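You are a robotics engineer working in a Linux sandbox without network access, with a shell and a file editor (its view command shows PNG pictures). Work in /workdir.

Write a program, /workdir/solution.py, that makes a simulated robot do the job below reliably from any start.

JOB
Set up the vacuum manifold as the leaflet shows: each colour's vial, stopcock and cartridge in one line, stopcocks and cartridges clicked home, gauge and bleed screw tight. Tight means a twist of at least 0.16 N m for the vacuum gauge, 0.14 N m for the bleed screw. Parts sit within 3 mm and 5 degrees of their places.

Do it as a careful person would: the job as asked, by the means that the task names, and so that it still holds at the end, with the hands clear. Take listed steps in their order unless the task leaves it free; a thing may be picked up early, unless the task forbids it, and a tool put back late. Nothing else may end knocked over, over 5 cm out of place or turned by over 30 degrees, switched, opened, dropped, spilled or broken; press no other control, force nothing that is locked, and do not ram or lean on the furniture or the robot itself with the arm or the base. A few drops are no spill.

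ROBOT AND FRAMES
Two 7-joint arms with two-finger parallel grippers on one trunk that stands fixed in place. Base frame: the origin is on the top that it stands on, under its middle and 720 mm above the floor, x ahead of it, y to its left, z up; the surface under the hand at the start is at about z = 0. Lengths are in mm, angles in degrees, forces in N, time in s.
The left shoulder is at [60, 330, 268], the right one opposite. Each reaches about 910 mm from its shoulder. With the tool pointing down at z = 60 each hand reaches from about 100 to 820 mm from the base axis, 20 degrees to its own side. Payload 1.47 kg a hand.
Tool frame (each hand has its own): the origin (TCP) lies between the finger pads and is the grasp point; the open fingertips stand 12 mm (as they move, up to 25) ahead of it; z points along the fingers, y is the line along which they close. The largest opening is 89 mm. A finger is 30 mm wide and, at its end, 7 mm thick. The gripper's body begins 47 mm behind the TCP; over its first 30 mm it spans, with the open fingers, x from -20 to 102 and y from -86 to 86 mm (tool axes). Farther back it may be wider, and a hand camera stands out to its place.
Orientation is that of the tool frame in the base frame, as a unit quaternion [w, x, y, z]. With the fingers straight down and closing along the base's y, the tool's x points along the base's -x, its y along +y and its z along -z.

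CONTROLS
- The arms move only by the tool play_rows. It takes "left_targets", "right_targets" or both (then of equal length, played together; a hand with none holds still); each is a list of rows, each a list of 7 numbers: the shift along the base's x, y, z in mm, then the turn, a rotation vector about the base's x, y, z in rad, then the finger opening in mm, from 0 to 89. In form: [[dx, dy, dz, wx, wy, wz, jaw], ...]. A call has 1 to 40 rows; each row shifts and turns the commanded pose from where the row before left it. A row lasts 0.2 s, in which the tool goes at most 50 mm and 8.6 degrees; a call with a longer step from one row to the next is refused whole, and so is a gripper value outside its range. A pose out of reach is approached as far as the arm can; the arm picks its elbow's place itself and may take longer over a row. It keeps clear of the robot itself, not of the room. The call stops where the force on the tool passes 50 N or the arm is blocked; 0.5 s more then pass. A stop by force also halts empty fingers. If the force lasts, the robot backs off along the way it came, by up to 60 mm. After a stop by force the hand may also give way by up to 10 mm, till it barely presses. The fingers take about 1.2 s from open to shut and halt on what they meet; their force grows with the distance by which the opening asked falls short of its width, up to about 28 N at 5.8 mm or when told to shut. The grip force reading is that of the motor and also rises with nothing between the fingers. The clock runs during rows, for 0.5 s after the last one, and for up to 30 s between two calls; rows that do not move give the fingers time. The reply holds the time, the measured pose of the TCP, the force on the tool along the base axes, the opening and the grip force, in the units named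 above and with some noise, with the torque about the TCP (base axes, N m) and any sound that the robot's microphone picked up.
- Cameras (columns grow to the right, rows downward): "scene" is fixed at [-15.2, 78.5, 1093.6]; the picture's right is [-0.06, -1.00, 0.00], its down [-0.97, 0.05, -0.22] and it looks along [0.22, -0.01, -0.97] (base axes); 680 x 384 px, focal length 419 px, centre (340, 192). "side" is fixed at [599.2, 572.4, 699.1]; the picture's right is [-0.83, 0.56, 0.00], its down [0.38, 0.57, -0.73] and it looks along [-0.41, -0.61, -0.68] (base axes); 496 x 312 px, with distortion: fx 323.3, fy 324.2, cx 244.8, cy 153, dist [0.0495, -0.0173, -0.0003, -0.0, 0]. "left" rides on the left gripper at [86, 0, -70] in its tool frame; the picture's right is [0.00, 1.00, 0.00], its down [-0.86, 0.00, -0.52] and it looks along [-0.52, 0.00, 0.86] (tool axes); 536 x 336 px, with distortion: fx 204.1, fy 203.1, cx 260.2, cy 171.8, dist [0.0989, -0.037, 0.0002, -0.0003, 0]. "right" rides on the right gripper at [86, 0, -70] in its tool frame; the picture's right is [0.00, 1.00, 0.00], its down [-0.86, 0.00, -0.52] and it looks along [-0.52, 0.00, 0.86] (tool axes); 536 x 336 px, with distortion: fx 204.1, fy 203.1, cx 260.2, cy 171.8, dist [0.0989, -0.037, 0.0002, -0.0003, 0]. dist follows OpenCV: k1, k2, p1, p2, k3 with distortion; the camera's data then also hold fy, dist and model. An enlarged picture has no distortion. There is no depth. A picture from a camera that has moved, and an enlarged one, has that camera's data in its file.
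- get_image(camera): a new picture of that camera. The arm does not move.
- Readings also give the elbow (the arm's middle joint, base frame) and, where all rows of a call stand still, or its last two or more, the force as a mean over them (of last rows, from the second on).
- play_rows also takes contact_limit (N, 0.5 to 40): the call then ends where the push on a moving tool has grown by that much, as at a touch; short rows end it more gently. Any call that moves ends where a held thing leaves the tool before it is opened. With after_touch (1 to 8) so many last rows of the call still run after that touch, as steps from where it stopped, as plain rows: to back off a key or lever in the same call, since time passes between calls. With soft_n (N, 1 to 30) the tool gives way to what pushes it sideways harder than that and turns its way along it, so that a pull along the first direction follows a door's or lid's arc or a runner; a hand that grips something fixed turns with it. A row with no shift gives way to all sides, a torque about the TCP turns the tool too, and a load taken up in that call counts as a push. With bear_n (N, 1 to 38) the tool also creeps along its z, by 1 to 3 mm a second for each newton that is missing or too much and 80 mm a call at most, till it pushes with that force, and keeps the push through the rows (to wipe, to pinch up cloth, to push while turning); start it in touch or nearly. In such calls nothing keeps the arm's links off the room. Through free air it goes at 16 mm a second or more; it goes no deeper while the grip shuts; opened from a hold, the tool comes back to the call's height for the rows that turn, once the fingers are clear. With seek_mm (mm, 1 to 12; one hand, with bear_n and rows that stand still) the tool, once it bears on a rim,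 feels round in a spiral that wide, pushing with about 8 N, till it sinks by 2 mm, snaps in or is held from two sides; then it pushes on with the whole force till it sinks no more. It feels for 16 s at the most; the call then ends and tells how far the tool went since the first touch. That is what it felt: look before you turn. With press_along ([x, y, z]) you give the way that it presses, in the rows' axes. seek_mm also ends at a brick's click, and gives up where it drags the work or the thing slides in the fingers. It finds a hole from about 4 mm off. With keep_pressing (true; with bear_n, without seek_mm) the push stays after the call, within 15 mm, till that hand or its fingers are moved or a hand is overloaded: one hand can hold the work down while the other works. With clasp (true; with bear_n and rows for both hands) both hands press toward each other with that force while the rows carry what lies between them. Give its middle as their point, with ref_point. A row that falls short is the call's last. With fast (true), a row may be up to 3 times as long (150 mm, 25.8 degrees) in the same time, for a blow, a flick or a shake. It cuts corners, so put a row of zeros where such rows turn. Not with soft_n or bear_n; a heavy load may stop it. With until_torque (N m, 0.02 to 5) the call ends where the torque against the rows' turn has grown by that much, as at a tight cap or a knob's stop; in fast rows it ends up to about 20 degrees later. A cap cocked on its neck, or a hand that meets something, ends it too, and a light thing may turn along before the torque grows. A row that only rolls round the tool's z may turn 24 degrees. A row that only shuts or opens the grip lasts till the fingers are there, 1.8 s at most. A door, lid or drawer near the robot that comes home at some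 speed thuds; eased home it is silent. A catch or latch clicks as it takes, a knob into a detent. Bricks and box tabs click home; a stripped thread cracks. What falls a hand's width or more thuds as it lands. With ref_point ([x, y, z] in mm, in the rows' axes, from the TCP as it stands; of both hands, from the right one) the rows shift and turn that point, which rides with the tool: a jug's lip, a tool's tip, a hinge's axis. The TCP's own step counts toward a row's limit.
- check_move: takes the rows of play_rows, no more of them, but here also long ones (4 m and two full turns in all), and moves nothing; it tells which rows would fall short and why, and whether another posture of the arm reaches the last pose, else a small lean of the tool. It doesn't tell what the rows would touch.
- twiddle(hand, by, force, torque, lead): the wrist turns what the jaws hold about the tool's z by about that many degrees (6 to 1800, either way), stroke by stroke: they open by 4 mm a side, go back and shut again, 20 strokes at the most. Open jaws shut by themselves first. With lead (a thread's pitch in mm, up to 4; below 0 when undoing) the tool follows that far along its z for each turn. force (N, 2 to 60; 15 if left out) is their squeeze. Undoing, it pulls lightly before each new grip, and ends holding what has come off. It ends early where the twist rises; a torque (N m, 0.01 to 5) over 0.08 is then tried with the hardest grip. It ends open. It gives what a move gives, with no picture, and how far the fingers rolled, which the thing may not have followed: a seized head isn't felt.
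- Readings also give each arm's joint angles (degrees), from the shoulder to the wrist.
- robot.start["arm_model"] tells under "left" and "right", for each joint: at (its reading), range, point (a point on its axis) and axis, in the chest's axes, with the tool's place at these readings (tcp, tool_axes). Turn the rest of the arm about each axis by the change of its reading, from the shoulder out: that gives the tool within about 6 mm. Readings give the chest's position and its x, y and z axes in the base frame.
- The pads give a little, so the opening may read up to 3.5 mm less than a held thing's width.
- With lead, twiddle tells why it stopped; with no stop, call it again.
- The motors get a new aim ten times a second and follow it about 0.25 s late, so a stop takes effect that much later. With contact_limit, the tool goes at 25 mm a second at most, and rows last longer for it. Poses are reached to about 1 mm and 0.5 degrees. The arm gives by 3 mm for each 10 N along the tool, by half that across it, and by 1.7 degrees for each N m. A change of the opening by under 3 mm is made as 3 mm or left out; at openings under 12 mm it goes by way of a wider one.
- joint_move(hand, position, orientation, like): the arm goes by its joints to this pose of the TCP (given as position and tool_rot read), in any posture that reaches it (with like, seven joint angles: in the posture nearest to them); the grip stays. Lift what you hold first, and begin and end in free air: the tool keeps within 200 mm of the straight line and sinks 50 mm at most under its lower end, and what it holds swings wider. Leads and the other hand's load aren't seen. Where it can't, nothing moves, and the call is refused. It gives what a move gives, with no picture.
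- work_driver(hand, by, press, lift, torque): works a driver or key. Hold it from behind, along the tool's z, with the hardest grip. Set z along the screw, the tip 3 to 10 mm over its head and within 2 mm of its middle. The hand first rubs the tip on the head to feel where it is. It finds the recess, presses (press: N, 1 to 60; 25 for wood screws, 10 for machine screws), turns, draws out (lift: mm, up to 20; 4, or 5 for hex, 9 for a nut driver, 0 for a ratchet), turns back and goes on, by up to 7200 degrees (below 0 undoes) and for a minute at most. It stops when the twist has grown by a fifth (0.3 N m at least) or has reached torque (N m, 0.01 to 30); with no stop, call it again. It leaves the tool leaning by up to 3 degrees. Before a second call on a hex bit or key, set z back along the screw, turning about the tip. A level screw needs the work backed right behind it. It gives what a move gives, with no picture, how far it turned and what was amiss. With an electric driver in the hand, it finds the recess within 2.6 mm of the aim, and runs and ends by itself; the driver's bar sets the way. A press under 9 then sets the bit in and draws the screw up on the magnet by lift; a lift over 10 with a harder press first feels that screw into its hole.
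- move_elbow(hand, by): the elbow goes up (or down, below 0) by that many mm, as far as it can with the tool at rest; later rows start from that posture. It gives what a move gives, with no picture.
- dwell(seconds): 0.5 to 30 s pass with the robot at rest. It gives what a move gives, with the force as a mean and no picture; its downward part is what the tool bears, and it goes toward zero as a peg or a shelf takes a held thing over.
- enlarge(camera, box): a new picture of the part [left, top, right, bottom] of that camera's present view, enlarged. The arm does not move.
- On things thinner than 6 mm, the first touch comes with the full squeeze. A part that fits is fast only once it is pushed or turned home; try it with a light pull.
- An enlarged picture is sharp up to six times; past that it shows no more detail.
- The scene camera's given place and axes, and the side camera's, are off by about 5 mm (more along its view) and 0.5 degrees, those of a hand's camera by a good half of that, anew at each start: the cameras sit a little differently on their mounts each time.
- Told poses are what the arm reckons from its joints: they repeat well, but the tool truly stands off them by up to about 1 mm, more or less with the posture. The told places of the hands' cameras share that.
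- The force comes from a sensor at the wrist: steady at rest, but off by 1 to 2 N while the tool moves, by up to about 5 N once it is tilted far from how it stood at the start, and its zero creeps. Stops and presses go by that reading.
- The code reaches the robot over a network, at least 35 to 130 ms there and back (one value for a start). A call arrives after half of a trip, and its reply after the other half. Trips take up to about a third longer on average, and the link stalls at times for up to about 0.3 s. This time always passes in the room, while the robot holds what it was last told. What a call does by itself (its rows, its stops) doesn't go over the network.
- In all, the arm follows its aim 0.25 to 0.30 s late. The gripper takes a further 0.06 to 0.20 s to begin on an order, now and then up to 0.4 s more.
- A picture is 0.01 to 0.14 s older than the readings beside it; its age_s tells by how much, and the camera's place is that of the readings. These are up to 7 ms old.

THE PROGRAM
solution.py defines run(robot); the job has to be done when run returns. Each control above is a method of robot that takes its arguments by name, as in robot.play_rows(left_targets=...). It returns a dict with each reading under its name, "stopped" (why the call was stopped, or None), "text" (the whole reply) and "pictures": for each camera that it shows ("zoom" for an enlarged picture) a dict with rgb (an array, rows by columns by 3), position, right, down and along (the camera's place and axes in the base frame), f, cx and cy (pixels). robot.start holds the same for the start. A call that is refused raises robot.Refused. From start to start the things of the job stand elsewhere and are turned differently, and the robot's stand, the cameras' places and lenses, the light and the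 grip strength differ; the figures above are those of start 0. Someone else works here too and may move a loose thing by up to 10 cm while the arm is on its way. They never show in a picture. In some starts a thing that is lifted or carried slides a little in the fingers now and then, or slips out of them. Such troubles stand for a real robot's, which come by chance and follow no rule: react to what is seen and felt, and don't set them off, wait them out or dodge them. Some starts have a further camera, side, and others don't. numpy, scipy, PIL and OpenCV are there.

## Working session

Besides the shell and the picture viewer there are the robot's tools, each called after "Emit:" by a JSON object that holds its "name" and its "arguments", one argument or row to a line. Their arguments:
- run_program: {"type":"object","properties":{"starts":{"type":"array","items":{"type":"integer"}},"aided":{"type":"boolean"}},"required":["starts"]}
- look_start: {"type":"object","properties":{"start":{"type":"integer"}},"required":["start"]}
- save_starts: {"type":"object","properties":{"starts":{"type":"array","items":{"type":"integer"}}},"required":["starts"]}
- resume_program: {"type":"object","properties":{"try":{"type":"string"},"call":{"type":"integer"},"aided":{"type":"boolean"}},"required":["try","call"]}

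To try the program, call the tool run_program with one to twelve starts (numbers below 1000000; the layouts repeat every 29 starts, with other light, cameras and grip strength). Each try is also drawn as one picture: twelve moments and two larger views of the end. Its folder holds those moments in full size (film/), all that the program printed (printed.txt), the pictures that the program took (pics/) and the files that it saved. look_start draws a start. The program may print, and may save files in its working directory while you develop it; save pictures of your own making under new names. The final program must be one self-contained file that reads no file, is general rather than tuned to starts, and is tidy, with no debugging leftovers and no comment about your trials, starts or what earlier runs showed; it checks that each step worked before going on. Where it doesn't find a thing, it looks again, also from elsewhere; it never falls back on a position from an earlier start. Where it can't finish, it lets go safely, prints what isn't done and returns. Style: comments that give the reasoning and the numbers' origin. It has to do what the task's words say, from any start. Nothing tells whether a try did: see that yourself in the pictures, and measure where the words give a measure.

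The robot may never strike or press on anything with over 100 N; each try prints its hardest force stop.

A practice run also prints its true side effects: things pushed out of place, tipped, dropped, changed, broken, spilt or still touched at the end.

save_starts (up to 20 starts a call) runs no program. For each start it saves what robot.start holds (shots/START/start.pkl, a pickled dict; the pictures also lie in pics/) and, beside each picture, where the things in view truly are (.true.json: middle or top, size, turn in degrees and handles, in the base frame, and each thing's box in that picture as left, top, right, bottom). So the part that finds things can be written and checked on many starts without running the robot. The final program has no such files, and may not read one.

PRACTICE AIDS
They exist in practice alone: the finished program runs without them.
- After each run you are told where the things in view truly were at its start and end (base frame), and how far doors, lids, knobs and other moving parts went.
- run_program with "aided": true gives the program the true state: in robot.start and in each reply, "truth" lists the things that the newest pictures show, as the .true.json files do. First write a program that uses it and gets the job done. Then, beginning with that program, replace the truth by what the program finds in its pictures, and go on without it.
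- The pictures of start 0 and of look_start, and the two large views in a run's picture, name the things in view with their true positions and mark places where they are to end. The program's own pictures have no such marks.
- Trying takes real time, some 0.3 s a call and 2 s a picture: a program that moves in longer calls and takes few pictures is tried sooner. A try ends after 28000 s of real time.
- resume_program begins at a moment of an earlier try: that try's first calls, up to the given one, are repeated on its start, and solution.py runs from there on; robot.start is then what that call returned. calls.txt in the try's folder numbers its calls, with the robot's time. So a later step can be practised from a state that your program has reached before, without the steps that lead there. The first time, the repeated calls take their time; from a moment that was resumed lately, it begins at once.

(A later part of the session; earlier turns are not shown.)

Emit:
{"name": "run_program", "arguments": {
  "starts": [145,146,147,149,151,157,165,166,169,171,172,173],
  "aided": true
}}

```text
start 145: the program ran to its end; ended at 1278 s after 753 calls; force stops 0; side effects: none; picture: runs/029_start145/film.png
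truly, at the start (base frame, mm): manifold lid middle [131.0, 59.0, 19.0], turned 93.0 degrees; red collection vial middle [347.0, 313.0, 42.0], turned -76.0 degrees; yellow collection vial middle [258.0, 290.0, 42.0], turned -76.0 degrees; green collection vial middle [392.0, 324.0, 42.0], turned -76.0 degrees; blue collection vial middle [303.0, 301.0, 42.0], turned -76.0 degrees; vacuum gauge middle [345.0, -359.0, 19.0], turned -73.0 degrees; bleed screw middle [39.0, -175.0, 15.0], turned -120.0 degrees; red stopcock middle [437.0, 77.0, 6.0], turned -179.0 degrees; yellow stopcock middle [366.0, -88.0, 5.0], turned -163.0 degrees; green stopcock middle [391.0, -331.0, 6.0], turned 29.0 degrees; blue stopcock middle [45.0, -93.0, 6.0], turned 142.0 degrees; red cartridge middle [392.0, 191.0, 9.0], turned 47.0 degrees; yellow cartridge middle [383.0, 8.0, 9.0], turned -164.0 degrees; green cartridge middle [415.0, -79.0, 9.0], turned -135.0 degrees; blue cartridge middle [106.0, -154.0, 9.0], turned 15.0 degrees; manifold tank middle [280.0, 60.0, 46.0], turned -90.0 degrees
truly, at the end (base frame, mm): manifold lid middle [280.0, 60.0, 105.0], turned -90.0 degrees; red collection vial middle [273.0, 124.0, 45.0], turned 131.0 degrees; yellow collection vial middle [273.0, 81.0, 45.0], turned 1.0 degrees; green collection vial middle [274.0, 39.0, 45.0], turned -71.0 degrees; blue collection vial middle [274.0, -2.0, 45.0], turned 16.0 degrees; vacuum gauge middle [274.0, 166.0, 122.0], turned -127.0 degrees; bleed screw middle [274.0, -46.0, 118.0], turned 3.0 degrees; red stopcock middle [271.0, 123.0, 118.0], turned -89.0 degrees; yellow stopcock middle [271.0, 81.0, 118.0], turned -89.0 degrees; green stopcock middle [271.0, 39.0, 118.0], turned -90.0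 degrees; blue stopcock middle [271.0, -3.0, 118.0], turned -90.0 degrees; red cartridge middle [274.0, 123.0, 162.0], turned 177.0 degrees; yellow cartridge middle [274.0, 81.0, 162.0], turned 90.0 degrees; green cartridge middle [273.0, 39.0, 162.0], turned -96.0 degrees; blue cartridge middle [274.0, -3.0, 162.0], turned -1.0 degrees; pump head middle [270.0, -700.0, 62.0], turned -90.0 degrees
The manifold is set up.

start 146: the program ran to its end; ended at 1212 s after 758 calls; force stops 0; side effects: none; picture: runs/029_start146/film.png
truly, at the start (base frame, mm): manifold lid middle [273.0, 419.0, 19.0], turned 9.0 degrees; red collection vial middle [306.0, 530.0, 42.0], turned -87.0 degrees; yellow collection vial middle [214.0, 526.0, 42.0], turned -87.0 degrees; green collection vial middle [352.0, 533.0, 42.0], turned -87.0 degrees; blue collection vial middle [260.0, 528.0, 42.0], turned -87.0 degrees; vacuum gauge middle [89.0, 65.0, 19.0], turned 83.0 degrees; bleed screw middle [408.0, 157.0, 15.0], turned -58.0 degrees; red stopcock middle [171.0, 93.0, 5.0], turned -61.0 degrees; yellow stopcock middle [453.0, 54.0, 6.0], turned -36.0 degrees; green stopcock middle [71.0, -82.0, 6.0], turned -83.0 degrees; blue stopcock middle [479.0, 177.0, 6.0], turned 163.0 degrees; red cartridge middle [216.0, 238.0, 9.0], turned 82.0 degrees; yellow cartridge middle [424.0, -142.0, 9.0], turned -70.0 degrees; green cartridge middle [471.0, -56.0, 9.0], turned -109.0 degrees; blue cartridge middle [349.0, -212.0, 9.0], turned -32.0 degrees; leaflet middle [609.0, 210.0, 133.0], turned -90.0 degrees
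truly, at the end (base frame, mm): manifold lid middle [330.0, 210.0, 105.0], turned -90.0 degrees; red collection vial middle [324.0, 273.0, 45.0], turned -5.0 degrees; yellow collection vial middle [325.0, 232.0, 45.0], turned -133.0 degrees; green collection vial middle [325.0, 189.0, 45.0], turned 123.0 degrees; blue collection vial middle [325.0, 147.0, 45.0], turned 37.0 degrees; vacuum gauge middle [324.0, 316.0, 122.0], turned -92.0 degrees; bleed screw middle [324.0, 104.0, 118.0], turned 44.0 degrees; yellow stopcock middle [321.0, 231.0, 118.0], turned -89.0 degrees; green stopcock middle [321.0, 189.0, 118.0], turned -93.0 degrees; blue stopcock middle [321.0, 147.0, 118.0], turned -92.0 degrees; red cartridge middle [324.0, 273.0, 162.0], turned -90.0 degrees; yellow cartridge middle [323.0, 231.0, 162.0], turned -105.0 degrees; green cartridge middle [324.0, 189.0, 162.0], turned -90.0 degrees; blue cartridge middle [324.0, 146.0, 162.0], turned -129.0 degrees; pump head middle [320.0, -550.0, 62.0], turned -90.0 degrees; scrap tray middle [300.0, -770.0, 11.0], turned -93.0 degrees
the fingers didn't get the yellow stopcock right
The manifold is set up.

start 147: the program ran to its end; ended at 1305 s after 770 calls; force stops 0; side effects: none; picture: runs/029_start147/film.png
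truly, at the start (base frame, mm): manifold lid middle [272.0, 415.0, 19.0], turned 11.0 degrees; red collection vial middle [273.0, 575.0, 42.0], turned -69.0 degrees; yellow collection vial middle [187.0, 541.0, 42.0], turned -69.0 degrees; green collection vial middle [316.0, 592.0, 42.0], turned -69.0 degrees; blue collection vial middle [230.0, 558.0, 42.0], turned -69.0 degrees; vacuum gauge middle [448.0, 34.0, 19.0], turned -115.0 degrees; bleed screw middle [458.0, 180.0, 15.0], turned 87.0 degrees; red stopcock middle [338.0, -223.0, 6.0], turned 80.0 degrees; yellow stopcock middle [138.0, 6.0, 6.0], turned -75.0 degrees; green stopcock middle [574.0, -30.0, 6.0], turned 165.0 degrees; blue stopcock middle [387.0, 290.0, 5.0], turned 31.0 degrees; red cartridge middle [142.0, 123.0, 9.0], turned 43.0 degrees; yellow cartridge middle [473.0, -174.0, 9.0], turned 168.0 degrees; green cartridge middle [212.0, 192.0, 9.0], turned 13.0 degrees; blue cartridge middle [171.0, 59.0, 9.0], turned -3.0 degrees; vial holder middle [251.0, 566.0, 13.0], turned -69.0 degrees
truly, at the end (base frame, mm): manifold lid middle [330.0, 211.0, 105.0], turned -90.0 degrees; red collection vial middle [324.0, 273.0, 45.0], turned -62.0 degrees; yellow collection vial middle [323.0, 231.0, 45.0], turned -125.0 degrees; green collection vial middle [324.0, 189.0, 45.0], turned -46.0 degrees; blue collection vial middle [324.0, 148.0, 45.0], turned 55.0 degrees; vacuum gauge middle [324.0, 317.0, 122.0], turned 71.0 degrees; bleed screw middle [324.0, 105.0, 118.0], turned -71.0 degrees; red stopcock middle [321.0, 274.0, 118.0], turned -90.0 degrees; yellow stopcock middle [321.0, 231.0, 118.0], turned -88.0 degrees; green stopcock middle [321.0, 190.0, 118.0], turned -92.0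 degrees; blue stopcock middle [321.0, 148.0, 118.0], turned -92.0 degrees; red cartridge middle [324.0, 274.0, 162.0], turned -149.0 degrees; yellow cartridge middle [324.0, 232.0, 162.0], turned 76.0 degrees; green cartridge middle [324.0, 190.0, 162.0], turned 105.0 degrees; blue cartridge middle [324.0, 148.0, 162.0], turned 92.0 degrees; pump head middle [320.0, -550.0, 62.0], turned -90.0 degrees
the left arm was stopped on its way: stopped (left hand): the held thing left the tool; the commanded pose is now the measured one
The manifold is set up.

start 149: the program ran to its end; ended at 1322 s after 792 calls; force stops 0; side effects: none; picture: runs/029_start149/film.png
truly, at the start (base frame, mm): manifold lid middle [291.0, 222.0, 19.0], turned 7.0 degrees; red collection vial middle [397.0, 376.0, 42.0], turned -76.0 degrees; yellow collection vial middle [308.0, 353.0, 42.0], turned -76.0 degrees; green collection vial middle [442.0, 387.0, 42.0], turned -76.0 degrees; blue collection vial middle [352.0, 364.0, 42.0], turned -76.0 degrees; vacuum gauge middle [328.0, -390.0, 19.0], turned -179.0 degrees; bleed screw middle [471.0, -120.0, 15.0], turned -152.0 degrees; red stopcock middle [109.0, -225.0, 6.0], turned 161.0 degrees; yellow stopcock middle [510.0, -305.0, 5.0], turned 93.0 degrees; green stopcock middle [440.0, 132.0, 6.0], turned -35.0 degrees; blue stopcock middle [68.0, -79.0, 6.0], turned -12.0 degrees; red cartridge middle [444.0, 15.0, 9.0], turned 68.0 degrees; yellow cartridge middle [442.0, -91.0, 9.0], turned -76.0 degrees; green cartridge middle [141.0, -187.0, 9.0], turned -77.0 degrees; blue cartridge middle [402.0, -147.0, 9.0], turned 79.0 degrees; manifold tank middle [330.0, 10.0, 46.0], turned -90.0 degrees
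truly, at the end (base frame, mm): manifold lid middle [330.0, 11.0, 105.0], turned -90.0 degrees; red collection vial middle [324.0, 73.0, 45.0], turned -155.0 degrees; yellow collection vial middle [324.0, 32.0, 45.0], turned 98.0 degrees; green collection vial middle [324.0, -11.0, 45.0], turned -58.0 degrees; blue collection vial middle [324.0, -52.0, 45.0], turned -18.0 degrees; vacuum gauge middle [324.0, 117.0, 122.0], turned 127.0 degrees; bleed screw middle [324.0, -95.0, 118.0], turned 169.0 degrees; yellow stopcock middle [321.0, 32.0, 118.0], turned -89.0 degrees; green stopcock middle [321.0, -11.0, 118.0], turned -89.0 degrees; blue stopcock middle [321.0, -52.0, 118.0], turned -92.0 degrees; red cartridge middle [324.0, 74.0, 162.0], turned -1.0 degrees; yellow cartridge middle [324.0, 32.0, 162.0], turned 133.0 degrees; green cartridge middle [324.0, -10.0, 162.0], turned -90.0 degrees; blue cartridge middle [324.0, -53.0, 162.0], turned 179.0 degrees; pump head middle [320.0, -750.0, 62.0], turned -90.0 degrees; new seal middle [280.0, -550.0, 14.0], turned -90.0 degrees
the other hand can't get at the blue stopcock
The manifold is set up.

start 151: the program ran to its end; ended at 1359 s after 823 calls; force stops 0; side effects: none; picture: runs/029_start151/film.png
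truly, at the start (base frame, mm): manifold lid middle [171.0, 72.0, 19.0], turned -72.0 degrees; red collection vial middle [349.0, 310.0, 42.0], turned -86.0 degrees; yellow collection vial middle [257.0, 304.0, 42.0], turned -86.0 degrees; green collection vial middle [395.0, 313.0, 42.0], turned -86.0 degrees; blue collection vial middle [303.0, 307.0, 42.0], turned -86.0 degrees; vacuum gauge middle [117.0, -113.0, 19.0], turned 126.0 degrees; bleed screw middle [499.0, -332.0, 15.0], turned 68.0 degrees; red stopcock middle [183.0, -171.0, 6.0], turned -66.0 degrees; yellow stopcock middle [291.0, -439.0, 6.0], turned -48.0 degrees; green stopcock middle [489.0, -222.0, 5.0], turned -47.0 degrees; blue stopcock middle [167.0, -258.0, 6.0], turned 81.0 degrees; red cartridge middle [425.0, -1.0, 9.0], turned 170.0 degrees; yellow cartridge middle [239.0, -94.0, 9.0], turned -175.0 degrees; green cartridge middle [438.0, -95.0, 9.0], turned 60.0 degrees; blue cartridge middle [234.0, -140.0, 9.0], turned -19.0 degrees; leaflet middle [592.0, 13.0, 133.0], turned -93.0 degrees
truly, at the end (base frame, mm): manifold lid middle [329.0, -40.0, 105.0], turned -90.0 degrees; red collection vial middle [324.0, 24.0, 45.0], turned 37.0 degrees; yellow collection vial middle [323.0, -19.0, 45.0], turned 89.0 degrees; green collection vial middle [324.0, -60.0, 45.0], turned -138.0 degrees; blue collection vial middle [323.0, -103.0, 45.0], turned 12.0 degrees; vacuum gauge middle [323.0, 66.0, 122.0], turned 16.0 degrees; bleed screw middle [323.0, -146.0, 118.0], turned 38.0 degrees; red stopcock middle [321.0, 23.0, 118.0], turned -91.0 degrees; yellow stopcock middle [139.0, 366.0, 5.0], turned 76.0 degrees; green stopcock middle [321.0, -61.0, 118.0], turned -92.0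 degrees; blue stopcock middle [321.0, -103.0, 118.0], turned -92.0 degrees; red cartridge middle [425.0, -1.0, 9.0], turned 170.0 degrees; yellow cartridge middle [239.0, -94.0, 9.0], turned -175.0 degrees; green cartridge middle [453.0, -105.0, 9.0], turned 180.0 degrees; blue cartridge middle [234.0, -140.0, 9.0], turned -19.0 degrees; manifold tank middle [330.0, -40.0, 46.0], turned -90.0 degrees
the right arm was stopped on its way: stopped (right hand): the held thing left the tool; the commanded pose is now the measured one
the fingers didn't get the yellow stopcock right
the fingers met something on their way to the yellow stopcock
the left arm was stopped on its way: stopped (left hand): the held thing left the tool; the commanded pose is now the measured one
the fingers met something on their way to the yellow stopcock
the fingers have no room at the yellow stopcock
the fingers have no room at the yellow stopcock
the fingers have no room at the yellow stopcock
the fingers have no room at the yellow stopcock
the fingers have no room at the yellow stopcock
the fingers have no room at the yellow stopcock
the fingers have no room at the yellow stopcock
dev stop

start 157: the program ran to its end; ended at 1225 s after 616 calls; force stops 0; side effects: none; picture: runs/029_start157/film.png
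truly, at the start (base frame, mm): manifold lid middle [263.0, 131.0, 19.0], turned 3.0 degrees; red collection vial middle [355.0, 280.0, 42.0], turned -55.0 degrees; yellow collection vial middle [279.0, 228.0, 42.0], turned -55.0 degrees; green collection vial middle [393.0, 306.0, 42.0], turned -55.0 degrees; blue collection vial middle [317.0, 254.0, 42.0], turned -55.0 degrees; vacuum gauge middle [270.0, -527.0, 19.0], turned 167.0 degrees; bleed screw middle [375.0, -88.0, 15.0], turned -137.0 degrees; red stopcock middle [135.0, -169.0, 5.0], turned -165.0 degrees; yellow stopcock middle [348.0, -190.0, 6.0], turned -24.0 degrees; green stopcock middle [344.0, -522.0, 6.0], turned 54.0 degrees; blue stopcock middle [92.0, -411.0, 5.0], turned -57.0 degrees; red cartridge middle [392.0, -39.0, 9.0], turned 171.0 degrees; yellow cartridge middle [186.0, -23.0, 9.0], turned -101.0 degrees; green cartridge middle [185.0, -195.0, 9.0], turned -113.0 degrees; blue cartridge middle [426.0, -306.0, 9.0], turned 96.0 degrees; leaflet middle [559.0, -90.0, 133.0], turned -90.0 degrees
truly, at the end (base frame, mm): manifold lid middle [280.0, -90.0, 105.0], turned -90.0 degrees; red collection vial middle [274.0, -27.0, 45.0], turned -147.0 degrees; yellow collection vial middle [273.0, -70.0, 45.0], turned -123.0 degrees; green collection vial middle [274.0, -112.0, 45.0], turned -88.0 degrees; blue collection vial middle [273.0, -153.0, 45.0], turned -143.0 degrees; vacuum gauge middle [274.0, 16.0, 122.0], turned -154.0 degrees; bleed screw middle [274.0, -196.0, 118.0], turned -38.0 degrees; red stopcock middle [271.0, -27.0, 118.0], turned -91.0 degrees; yellow stopcock middle [271.0, -69.0, 118.0], turned -91.0 degrees; green stopcock middle [271.0, -111.0,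 118.0], turned -91.0 degrees; blue stopcock middle [92.0, -411.0, 5.0], turned -57.0 degrees; red cartridge middle [392.0, -39.0, 9.0], turned 171.0 degrees; yellow cartridge middle [186.0, -23.0, 9.0], turned -101.0 degrees; green cartridge middle [185.0, -195.0, 9.0], turned -113.0 degrees; blue cartridge middle [426.0, -306.0, 9.0], turned 96.0 degrees; manifold tank middle [280.0, -90.0, 46.0], turned -90.0 degrees
the vacuum gauge isn't where it was
the fingers have no room at the blue stopcock
the fingers have no room at the blue stopcock
the fingers have no room at the blue stopcock
the fingers have no room at the blue stopcock
the fingers have no room at the blue stopcock
the fingers have no room at the blue stopcock
the fingers have no room at the blue stopcock
the fingers have no room at the blue stopcock
the fingers have no room at the blue stopcock
the fingers have no room at the blue stopcock
the fingers have no room at the blue stopcock
dev stop

start 165: the program ran to its end; ended at 1479 s after 1300 calls; force stops 0; side effects: none; picture: runs/029_start165/film.png
truly, at the start (base frame, mm): manifold lid middle [260.0, 202.0, 19.0], turned -175.0 degrees; red collection vial middle [392.0, 346.0, 42.0], turned -109.0 degrees; yellow collection vial middle [305.0, 375.0, 42.0], turned -109.0 degrees; green collection vial middle [435.0, 331.0, 42.0], turned -109.0 degrees; blue collection vial middle [348.0, 361.0, 42.0], turned -109.0 degrees; vacuum gauge middle [445.0, -112.0, 19.0], turned 114.0 degrees; bleed screw middle [134.0, -244.0, 15.0], turned 175.0 degrees; red stopcock middle [132.0, -153.0, 5.0], turned -48.0 degrees; yellow stopcock middle [464.0, 200.0, 6.0], turned -150.0 degrees; green stopcock middle [116.0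, 26.0, 5.0], turned -58.0 degrees; blue stopcock middle [234.0, -425.0, 5.0], turned 43.0 degrees; red cartridge middle [502.0, -300.0, 9.0], turned -95.0 degrees; yellow cartridge middle [249.0, -339.0, 9.0], turned 178.0 degrees; green cartridge middle [430.0, -315.0, 9.0], turned -28.0 degrees; blue cartridge middle [236.0, -5.0, 9.0], turned 106.0 degrees; fittings holder middle [320.0, -245.0, 8.0], turned -90.0 degrees
truly, at the end (base frame, mm): manifold lid middle [330.0, 9.0, 105.0], turned -90.0 degrees; red collection vial middle [323.0, 73.0, 45.0], turned -96.0 degrees; yellow collection vial middle [324.0, 30.0, 45.0], turned -173.0 degrees; green collection vial middle [324.0, -11.0, 45.0], turned -118.0 degrees; blue collection vial middle [324.0, -53.0, 45.0], turned 91.0 degrees; vacuum gauge middle [324.0, 115.0, 122.0], turned 105.0 degrees; bleed screw middle [164.0, 151.0, 10.0], turned 98.0 degrees; red stopcock middle [132.0, -153.0, 5.0], turned -48.0 degrees; yellow stopcock middle [464.0, 200.0, 6.0], turned -150.0 degrees; green stopcock middle [116.0, 26.0, 5.0], turned -58.0 degrees; blue stopcock middle [234.0, -425.0, 5.0], turned 43.0 degrees; red cartridge middle [502.0, -300.0, 9.0], turned -95.0 degrees; yellow cartridge middle [249.0, -339.0, 9.0], turned 178.0 degrees; green cartridge middle [430.0, -315.0, 9.0], turned -28.0 degrees; blue cartridge middle [236.0, -5.0, 9.0], turned 106.0 degrees; new seal middle [280.0, -550.0, 14.0], turned -90.0 degrees
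the bleed screw can't be found
the bleed screw isn't where it was
dev stop

start 166: the program ran to its end; ended at 1371 s after 811 calls; force stops 0; side effects: none; picture: runs/029_start166/film.png
truly, at the start (base frame, mm): manifold lid middle [297.0, 118.0, 19.0], turned -6.0 degrees; red collection vial middle [332.0, 253.0, 42.0], turned -78.0 degrees; yellow collection vial middle [242.0, 234.0, 42.0], turned -78.0 degrees; green collection vial middle [377.0, 263.0, 42.0], turned -78.0 degrees; blue collection vial middle [287.0, 244.0, 42.0], turned -78.0 degrees; vacuum gauge middle [327.0, -480.0, 19.0], turned -47.0 degrees; bleed screw middle [402.0, -246.0, 15.0], turned -137.0 degrees; red stopcock middle [431.0, -138.0, 5.0], turned 165.0 degrees; yellow stopcock middle [240.0, -182.0, 6.0], turned 68.0 degrees; green stopcock middle [158.0, -303.0, 6.0], turned 12.0 degrees; blue stopcock middle [448.0, -123.0, 6.0], turned 58.0 degrees; red cartridge middle [87.0, -186.0, 9.0], turned 7.0 degrees; yellow cartridge middle [198.0, -95.0, 9.0], turned -80.0 degrees; green cartridge middle [439.0, -34.0, 9.0], turned -9.0 degrees; blue cartridge middle [465.0, -192.0, 9.0], turned 104.0 degrees; manifold tank middle [330.0, -90.0, 46.0], turned -90.0 degrees
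truly, at the end (base frame, mm): manifold lid middle [330.0, -89.0, 105.0], turned -90.0 degrees; red collection vial middle [324.0, -26.0, 45.0], turned -104.0 degrees; yellow collection vial middle [324.0, -68.0, 45.0], turned -51.0 degrees; green collection vial middle [325.0, -111.0, 45.0], turned 125.0 degrees; blue collection vial middle [325.0, -153.0, 45.0], turned -123.0 degrees; vacuum gauge middle [324.0, 17.0, 122.0], turned 92.0 degrees; bleed screw middle [324.0, -195.0, 118.0], turned 59.0 degrees; red stopcock middle [321.0, -26.0, 118.0], turned -90.0 degrees; yellow stopcock middle [321.0, -68.0, 118.0], turned -90.0 degrees; green stopcock middle [321.0, -110.0, 118.0], turned -92.0 degrees; blue stopcock middle [321.0, -152.0, 118.0], turned -91.0 degrees; red cartridge middle [324.0, -26.0, 162.0], turned -90.0 degrees; yellow cartridge middle [324.0, -68.0, 162.0], turned -92.0 degrees; green cartridge middle [324.0, -111.0, 162.0], turned 90.0 degrees; blue cartridge middle [324.0, -153.0, 162.0], turned 107.0 degrees; pump head middle [320.0, -850.0, 62.0], turned -90.0 degrees
the other hand can't get at the blue stopcock
The manifold is set up.

start 169: the program ran to its end; ended at 1421 s after 1300 calls; force stops 0; side effects: none; picture: runs/029_start169/film.png
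truly, at the start (base frame, mm): manifold lid middle [256.0, 520.0, 19.0], turned -179.0 degrees; red collection vial middle [270.0, 376.0, 42.0], turned -107.0 degrees; yellow collection vial middle [182.0, 402.0, 42.0], turned -107.0 degrees; green collection vial middle [314.0, 362.0, 42.0], turned -107.0 degrees; blue collection vial middle [226.0, 389.0, 42.0], turned -107.0 degrees; vacuum gauge middle [163.0, 137.0, 19.0], turned -122.0 degrees; bleed screw middle [167.0, -106.0, 15.0], turned -80.0 degrees; red stopcock middle [469.0, -202.0, 5.0], turned -161.0 degrees; yellow stopcock middle [451.0, 32.0, 6.0], turned 83.0 degrees; green stopcock middle [431.0, -114.0, 6.0], turned 25.0 degrees; blue stopcock middle [205.0, -213.0, 6.0], turned -130.0 degrees; red cartridge middle [427.0, 161.0, 9.0], turned -128.0 degrees; yellow cartridge middle [546.0, -137.0, 9.0], turned 109.0 degrees; green cartridge middle [242.0, 44.0, 9.0], turned -144.0 degrees; blue cartridge middle [321.0, -346.0, 9.0], turned -66.0 degrees; fittings holder middle [320.0, -145.0, 8.0], turned -90.0 degrees
truly, at the end (base frame, mm): manifold lid middle [331.0, 110.0, 105.0], turned -90.0 degrees; red collection vial middle [324.0, 173.0, 45.0], turned -175.0 degrees; yellow collection vial middle [325.0, 130.0, 45.0], turned 96.0 degrees; green collection vial middle [323.0, 89.0, 45.0], turned 104.0 degrees; blue collection vial middle [323.0, 47.0, 45.0], turned -52.0 degrees; vacuum gauge middle [324.0, 216.0, 122.0], turned -120.0 degrees; bleed screw middle [118.0, -183.0, 10.0], turned -60.0 degrees; red stopcock middle [469.0, -202.0, 5.0], turned -161.0 degrees; yellow stopcock middle [451.0, 32.0, 6.0], turned 83.0 degrees; green stopcock middle [431.0, -114.0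, 6.0], turned 25.0 degrees; blue stopcock middle [205.0, -213.0, 6.0], turned -130.0 degrees; red cartridge middle [427.0, 161.0, 9.0], turned -128.0 degrees; yellow cartridge middle [546.0, -137.0, 9.0], turned 109.0 degrees; green cartridge middle [242.0, 44.0, 9.0], turned -144.0 degrees; blue cartridge middle [321.0, -346.0, 9.0], turned -66.0 degrees; new seal middle [282.0, -447.0, 14.0], turned -94.0 degrees
the left arm can't reach all the way
the bleed screw isn't where it was
the fingers didn't get the bleed screw right
the bleed screw isn't where it was
the bleed screw isn't where it was
the fingers didn't get the bleed screw right
the bleed screw isn't where it was
the fingers didn't get the bleed screw right
the fingers didn't get the bleed screw right
the bleed screw can't be found
the bleed screw can't be found
dev stop

start 171: the program ran to its end; ended at 1552 s after 918 calls; force stops 0; side effects: none; picture: runs/029_start171/film.png
truly, at the start (base frame, mm): manifold lid middle [265.0, 399.0, 19.0], turned -3.0 degrees; red collection vial middle [342.0, 571.0, 42.0], turned -95.0 degrees; yellow collection vial middle [250.0, 579.0, 42.0], turned -95.0 degrees; green collection vial middle [387.0, 567.0, 42.0], turned -95.0 degrees; blue collection vial middle [296.0, 575.0, 42.0], turned -95.0 degrees; vacuum gauge middle [273.0, -163.0, 20.0], turned -178.0 degrees; bleed screw middle [197.0, 226.0, 15.0], turned 109.0 degrees; red stopcock middle [215.0, -58.0, 7.0], turned 12.0 degrees; yellow stopcock middle [219.0, 146.0, 5.0], turned -26.0 degrees; green stopcock middle [442.0, 89.0, 6.0], turned 140.0 degrees; blue stopcock middle [447.0, 163.0, 6.0], turned 138.0 degrees; red cartridge middle [151.0, 12.0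, 9.0], turned -144.0 degrees; yellow cartridge middle [153.0, -166.0, 9.0], turned 113.0 degrees; green cartridge middle [552.0, -140.0, 9.0], turned 80.0 degrees; blue cartridge middle [424.0, -75.0, 9.0], turned -12.0 degrees; vial holder middle [319.0, 573.0, 13.0], turned -95.0 degrees
truly, at the end (base frame, mm): manifold lid middle [330.0, 211.0, 105.0], turned -90.0 degrees; red collection vial middle [324.0, 273.0, 45.0], turned -93.0 degrees; yellow collection vial middle [324.0, 231.0, 45.0], turned -71.0 degrees; green collection vial middle [324.0, 189.0, 45.0], turned 122.0 degrees; blue collection vial middle [324.0, 147.0, 45.0], turned -121.0 degrees; vacuum gauge middle [324.0, 317.0, 122.0], turned -121.0 degrees; bleed screw middle [324.0, 105.0, 118.0], turned -14.0 degrees; red stopcock middle [321.0, 273.0, 118.0], turned -87.0 degrees; yellow stopcock middle [321.0, 231.0, 118.0], turned -86.0 degrees; green stopcock middle [321.0, 190.0, 118.0], turned -90.0 degrees; blue stopcock middle [321.0, 147.0, 118.0], turned -88.0 degrees; red cartridge middle [324.0, 273.0, 162.0], turned -29.0 degrees; yellow cartridge middle [324.0, 231.0, 162.0], turned -79.0 degrees; green cartridge middle [324.0, 189.0, 162.0], turned -90.0 degrees; blue cartridge middle [324.0, 148.0, 162.0], turned 85.0 degrees; pump head middle [320.0, -550.0, 62.0], turned -90.0 degrees
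the other hand can't get at the yellow stopcock
the other hand can't get at the yellow stopcock
the other hand can't get at the blue stopcock
the other hand can't get at the blue stopcock
The manifold is set up.

start 172: the program ran to its end; ended at 1349 s after 804 calls; force stops 0; side effects: none; picture: runs/029_start172/film.png
truly, at the start (base frame, mm): manifold lid middle [147.0, 163.0, 19.0], turned 147.0 degrees; red collection vial middle [436.0, 371.0, 42.0], turned -98.0 degrees; yellow collection vial middle [345.0, 384.0, 42.0], turned -98.0 degrees; green collection vial middle [481.0, 364.0, 42.0], turned -98.0 degrees; blue collection vial middle [390.0, 378.0, 42.0], turned -98.0 degrees; vacuum gauge middle [104.0, -40.0, 19.0], turned -164.0 degrees; bleed screw middle [238.0, -55.0, 15.0], turned -120.0 degrees; red stopcock middle [383.0, -300.0, 5.0], turned -37.0 degrees; yellow stopcock middle [395.0, -47.0, 5.0], turned -60.0 degrees; green stopcock middle [206.0, 33.0, 5.0], turned -34.0 degrees; blue stopcock middle [483.0, -152.0, 6.0], turned 149.0 degrees; red cartridge middle [492.0, -227.0, 9.0], turned -21.0 degrees; yellow cartridge middle [336.0, -388.0, 9.0], turned -78.0 degrees; green cartridge middle [173.0, 2.0, 9.0], turned -80.0 degrees; blue cartridge middle [436.0, -24.0, 9.0], turned 157.0 degrees; leaflet middle [600.0, 38.0, 133.0], turned -89.0 degrees
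truly, at the end (base frame, mm): manifold lid middle [329.0, 61.0, 105.0], turned -90.0 degrees; red collection vial middle [325.0, 122.0, 45.0], turned -117.0 degrees; yellow collection vial middle [324.0, 81.0, 45.0], turned -136.0 degrees; green collection vial middle [324.0, 40.0, 45.0], turned 141.0 degrees; blue collection vial middle [323.0, -3.0, 45.0], turned 41.0 degrees; vacuum gauge middle [323.0, 167.0, 122.0], turned -62.0 degrees; bleed screw middle [323.0, -45.0, 118.0], turned 72.0 degrees; red stopcock middle [321.0, 124.0, 118.0], turned -91.0 degrees; yellow stopcock middle [321.0, 82.0, 118.0], turned -89.0 degrees; green stopcock middle [321.0, 40.0, 118.0], turned -90.0 degrees; blue stopcock middle [321.0, -3.0, 118.0], turned -88.0 degrees; red cartridge middle [324.0, 123.0, 162.0], turned -56.0 degrees; yellow cartridge middle [323.0, 82.0, 162.0], turned -90.0 degrees; green cartridge middle [323.0, 40.0, 162.0], turned -90.0 degrees; blue cartridge middle [323.0, -2.0, 162.0], turned -89.0 degrees; pump head middle [320.0, -700.0, 62.0], turned -90.0 degrees
The manifold is set up.

start 173: the program ran to its end; ended at 1671 s after 1300 calls; force stops 0; side effects: none; picture: runs/029_start173/film.png
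truly, at the start (base frame, mm): manifold lid middle [327.0, 330.0, 19.0], turned 3.0 degrees; red collection vial middle [265.0, 457.0, 42.0], turned -84.0 degrees; yellow collection vial middle [173.0, 448.0, 42.0], turned -84.0 degrees; green collection vial middle [311.0, 461.0, 42.0], turned -84.0 degrees; blue collection vial middle [219.0, 452.0, 42.0], turned -84.0 degrees; vacuum gauge middle [167.0, -219.0, 19.0], turned -81.0 degrees; bleed screw middle [527.0, -119.0, 15.0], turned 15.0 degrees; red stopcock middle [259.0, -284.0, 6.0], turned 169.0 degrees; yellow stopcock middle [436.0, -205.0, 6.0], turned -77.0 degrees; green stopcock middle [389.0, -93.0, 23.0], turned 0.0 degrees; blue stopcock middle [425.0, -70.0, 5.0], turned 8.0 degrees; red cartridge middle [380.0, -299.0, 9.0], turned -168.0 degrees; yellow cartridge middle [421.0, 30.0, 9.0], turned -136.0 degrees; green cartridge middle [215.0, 52.0, 9.0], turned 142.0 degrees; blue cartridge middle [121.0, -18.0, 9.0], turned -67.0 degrees; leaflet middle [579.0, 147.0, 133.0], turned -88.0 degrees
truly, at the end (base frame, mm): manifold lid middle [330.0, 110.0, 105.0], turned -90.0 degrees; red collection vial middle [325.0, 172.0, 45.0], turned -75.0 degrees; yellow collection vial middle [325.0, 130.0, 45.0], turned -173.0 degrees; green collection vial middle [324.0, 89.0, 45.0], turned 47.0 degrees; blue collection vial middle [324.0, 47.0, 45.0], turned -154.0 degrees; vacuum gauge middle [325.0, 216.0, 122.0], turned 125.0 degrees; bleed screw middle [324.0, 4.0, 118.0], turned -104.0 degrees; red stopcock middle [322.0, 174.0, 118.0], turned -92.0 degrees; yellow stopcock middle [322.0, 131.0, 118.0], turned -91.0 degrees; green stopcock middle [321.0, 89.0, 118.0], turned -89.0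 degrees; blue stopcock middle [321.0, 47.0, 118.0], turned -90.0 degrees; red cartridge middle [325.0, 173.0, 162.0], turned -174.0 degrees; yellow cartridge middle [421.0, 30.0, 9.0], turned -136.0 degrees; green cartridge middle [324.0, 90.0, 162.0], turned 122.0 degrees; blue cartridge middle [324.0, 47.0, 162.0], turned -165.0 degrees; manifold tank middle [330.0, 110.0, 46.0], turned -90.0 degrees
the other hand can't get at the blue stopcock
the fingers didn't get the green cartridge right
dev stop
```

```bash
cd /workdir && grep -n "PICK\|SETBACK\|ASIDE\|^SET \|PASS\|TIGHTEN\|DROPPED\|NOWAY\|locate bleed\|leads bleed" runs/029_start165/log.txt | cut -c1-260 | tail -42
```

```text
1157:locate bleed screw 0.46 [[161.6, 154.9, 30.0] z[0.0, -0.0, -1.0] x[0.99, 0.16, 0.0]] rivals [] pic #1153 err [-2.4, 3.9, 5.0] tilt 180/62 yaw 98.0
1158:locate bleed screw 0.46 [[147.6, 139.6, 12.0] z[0.843, 0.538, 0.0] x[-0.54, 0.84, 0.0]] rivals [] pic #1153 err [-3.8, -3.3, 2.0] tilt 90/62 yaw 98.0
1159:locate bleed screw 0.26 [[169.9, 147.0, 12.0] z[0.805, 0.593, 0.0] x[-0.59, 0.8, -0.0]] rivals [] pic #1153 err [18.0, 4.9, 2.0] tilt 90/62 yaw 98.0
1160:locate bleed screw 0.1 [[103.6, 34.2, 3.0] z[0.846, -0.278, 0.454] x[0.31, 0.95, 0.0]] rivals [] pic #1153 err [-47.8, -120.9, -0.2] tilt 63/62 yaw 98.0
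1162:leads bleed screw [(0.56, [159.0, 151.0, 10.0]), (0.39, [93.0, -72.0, 10.0]), (0.38, [25.0, 41.0, 10.0])]
1170:locate bleed screw 0.37 [[111.1, 30.9, 3.0] z[0.475, -0.754, 0.454] x[0.85, 0.53, 0.0]] rivals [] pic #1163 err [-45.8, -131.4, -0.2] tilt 63/62 yaw 98.0
1171:locate bleed screw 0.26 [[55.4, -21.6, 12.0] z[0.795, 0.606, 0.0] x[-0.61, 0.8, 0.0]] rivals [] pic #1163 err [-96.7, -163.5, 2.0] tilt 90/62 yaw 98.0
1172:locate bleed screw 0.15 [[57.3, -147.7, 3.0] z[0.72, 0.525, 0.454] x[-0.59, 0.81, -0.0]] rivals [] pic #1163 err [-96.0, -290.9, -0.2] tilt 63/62 yaw 98.0
1173:locate bleed screw 0.13 [[131.4, -0.2, 12.0] z[-0.556, 0.831, -0.0] x[-0.83, -0.56, -0.0]] rivals [] pic #1163 err [-40.9, -138.8, 2.0] tilt 90/62 yaw 98.0
1175:leads bleed screw [(0.42, [158.0, 133.0, 10.0]), (0.37, [89.0, -3.0, 12.0]), (0.37, [32.0, -102.0, 12.0])]
1183:locate bleed screw 0.43 [[50.7, 86.4, 3.0] z[0.553, -0.699, 0.454] x[0.78, 0.62, 0.0]] rivals [] pic #1173 err [-105.0, -75.1, -0.2] tilt 63/62 yaw 98.0
1184:locate bleed screw 0.38 [[171.2, 150.3, 12.0] z[-0.538, -0.843, 0.0] x[0.84, -0.54, -0.0]] rivals [] pic #1173 err [-0.8, -13.3, 2.0] tilt 90/62 yaw 98.0
1185:locate bleed screw 0.2 [[128.2, 1.9, 3.0] z[-0.498, 0.739, 0.454] x[-0.83, -0.56, 0.0]] rivals [] pic #1173 err [-43.3, -138.1, -0.2] tilt 63/62 yaw 98.0
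1186:locate bleed screw 0.18 [[115.4, 36.5, 3.0] z[0.005, -0.891, 0.454] x[1.0, 0.01, -0.0]] rivals [] pic #1173 err [-48.5, -127.8, -0.2] tilt 63/62 yaw 98.0
1188:leads bleed screw [(0.6, [161.0, 159.0, 12.0]), (0.48, [157.0, 132.0, 10.0]), (0.3, [153.0, 113.0, 15.0])]
1196:locate bleed screw 0.33 [[50.1, 16.5, 3.0] z[0.889, -0.066, 0.454] x[0.07, 1.0, 0.0]] rivals [] pic #1183 err [-100.7, -135.5, -0.2] tilt 63/62 yaw 98.0
1197:locate bleed screw 0.28 [[-8.9, 40.3, 3.0] z[0.78, 0.431, 0.454] x[-0.48, 0.88, -0.0]] rivals [] pic #1183 err [-161.3, -104.3, -0.2] tilt 63/62 yaw 98.0
1198:locate bleed screw 0.15 [[23.3, 152.9, 3.0] z[0.727, -0.515, 0.454] x[0.58, 0.82, 0.0]] rivals [] pic #1183 err [-129.8, -5.8, -0.2] tilt 63/62 yaw 98.0
1199:locate bleed screw 0.07 [[126.5, 8.3, 12.0] z[-0.501, 0.866, 0.0] x[-0.87, -0.5, -0.0]] rivals [] pic #1183 err [-45.0, -129.7, 2.0] tilt 90/62 yaw 98.0
1201:leads bleed screw [(0.63, [168.0, 155.0, 15.0]), (0.47, [303.0, -140.0, 12.0])]
1207:leads bleed screw [(0.85, [277.0, -553.0, 15.0]), (0.72, [165.0, 151.0, 10.0]), (0.25, [277.0, -60.0, 10.0])]
1229:locate bleed screw 0.58 [[281.0, -567.0, -0.1] z[-0.056, 0.827, 0.56] x[-0.96, 0.11, -0.26]] rivals [] pic #1234 err [116.2, -705.6, -1.8] tilt 56/62 yaw 98.0
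1230:locate bleed screw 0.58 [[280.9, -550.8, 30.0] z[0.0, -0.0, -1.0] x[0.91, 0.42, 0.0]] rivals [] pic #1234 err [116.9, -701.8, 5.0] tilt 180/62 yaw 98.0
1231:locate bleed screw 0.38 [[281.3, -559.9, 3.0] z[-0.89, -0.049, 0.454] x[0.06, -1.0, -0.0]] rivals [] pic #1234 err [104.0, -711.6, -0.2] tilt 63/62 yaw 98.0
1232:locate bleed screw 0.31 [[277.0, -552.4, 12.0] z[1.0, 0.011, 0.0] x[-0.01, 1.0, 0.0]] rivals [] pic #1234 err [128.0, -703.3, 2.0] tilt 90/62 yaw 98.0
1234:leads bleed screw [(0.5, [280.0, -552.0, 15.0]), (0.44, [288.0, -338.0, 10.0]), (0.42, [301.0, -516.0, 15.0])]
1242:locate bleed screw 0.31 [[208.0, -319.1, 12.0] z[0.999, 0.037, 0.0] x[-0.04, 1.0, 0.0]] rivals [] pic #1244 err [59.0, -469.5, 2.0] tilt 90/62 yaw 98.0
1243:locate bleed screw 0.22 [[257.4, -339.6, 12.0] z[0.999, 0.043, 0.0] x[-0.04, 1.0, -0.0]] rivals [] pic #1244 err [108.4, -489.9, 2.0] tilt 90/62 yaw 98.0
1244:locate bleed screw 0.2 [[278.5, -317.4, 3.0] z[-0.392, -0.8, 0.454] x[0.9, -0.44, -0.0]] rivals [] pic #1244 err [108.6, -480.4, -0.2] tilt 63/62 yaw 98.0
1245:locate bleed screw 0.12 [[251.0, -441.1, 3.0] z[-0.346, 0.821, 0.454] x[-0.92, -0.39, 0.0]] rivals [] pic #1244 err [81.8, -579.8, -0.2] tilt 63/62 yaw 98.0
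1247:leads bleed screw [(0.37, [388.0, -208.0, 23.0]), (0.36, [408.0, -203.0, 15.0])]
1255:locate bleed screw 0.32 [[426.5, -296.1, 12.0] z[0.47, 0.883, -0.0] x[-0.88, 0.47, 0.0]] rivals [] pic #1254 err [269.5, -433.9, 2.0] tilt 90/62 yaw 98.0
1256:locate bleed screw 0.29 [[513.8, -276.7, 31.2] z[-0.781, 0.086, -0.619] x[-0.07, -1.0, -0.05]] rivals [] pic #1254 err [338.1, -426.5, 12.0] tilt 128/62 yaw 98.0
1257:locate bleed screw 0.16 [[460.3, -224.6, 30.0] z[0.0, -0.0, -1.0] x[0.99, 0.13, 0.0]] rivals [] pic #1254 err [296.3, -375.6, 5.1] tilt 180/62 yaw 98.0
1258:locate bleed screw 0.14 [[391.4, -93.6, 12.0] z[-0.855, 0.519, 0.0] x[-0.52, -0.85, 0.0]] rivals [] pic #1254 err [214.6, -236.8, 2.0] tilt 90/62 yaw 98.0
1260:leads bleed screw [(0.43, [414.0, -139.0, 10.0]), (0.02, [359.0, 28.0, 10.0])]
1268:locate bleed screw 0.36 [[414.3, -149.3, 15.1] z[-0.437, 0.011, 0.899] x[-0.03, -1.0, -0.0]] rivals [] pic #1264 err [243.8, -300.2, 18.5] tilt 26/62 yaw 98.0
1269:locate bleed screw 0.32 [[362.3, -168.1, 12.0] z[0.452, 0.892, -0.0] x[-0.89, 0.45, -0.0]] rivals [] pic #1264 err [205.1, -305.8, 2.0] tilt 90/62 yaw 98.0
1270:locate bleed screw 0.26 [[357.2, -89.8, 3.0] z[0.03, 0.891, 0.454] x[-1.0, 0.03, -0.0]] rivals [] pic #1264 err [193.7, -227.4, -0.2] tilt 63/62 yaw 98.0
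1271:locate bleed screw 0.18 [[435.9, -93.2, 12.0] z[0.999, 0.037, 0.0] x[-0.04, 1.0, -0.0]] rivals [] pic #1264 err [286.9, -243.6, 2.0] tilt 90/62 yaw 98.0
1273:leads bleed screw [(0.12, [355.0, 2.0, 15.0]), (0.03, [355.0, 73.0, 15.0])]
1279:leads bleed screw [(1.03, [277.0, -550.0, 15.0]), (0.74, [350.0, 368.0, 10.0]), (0.63, [390.0, 354.0, 10.0])]
```

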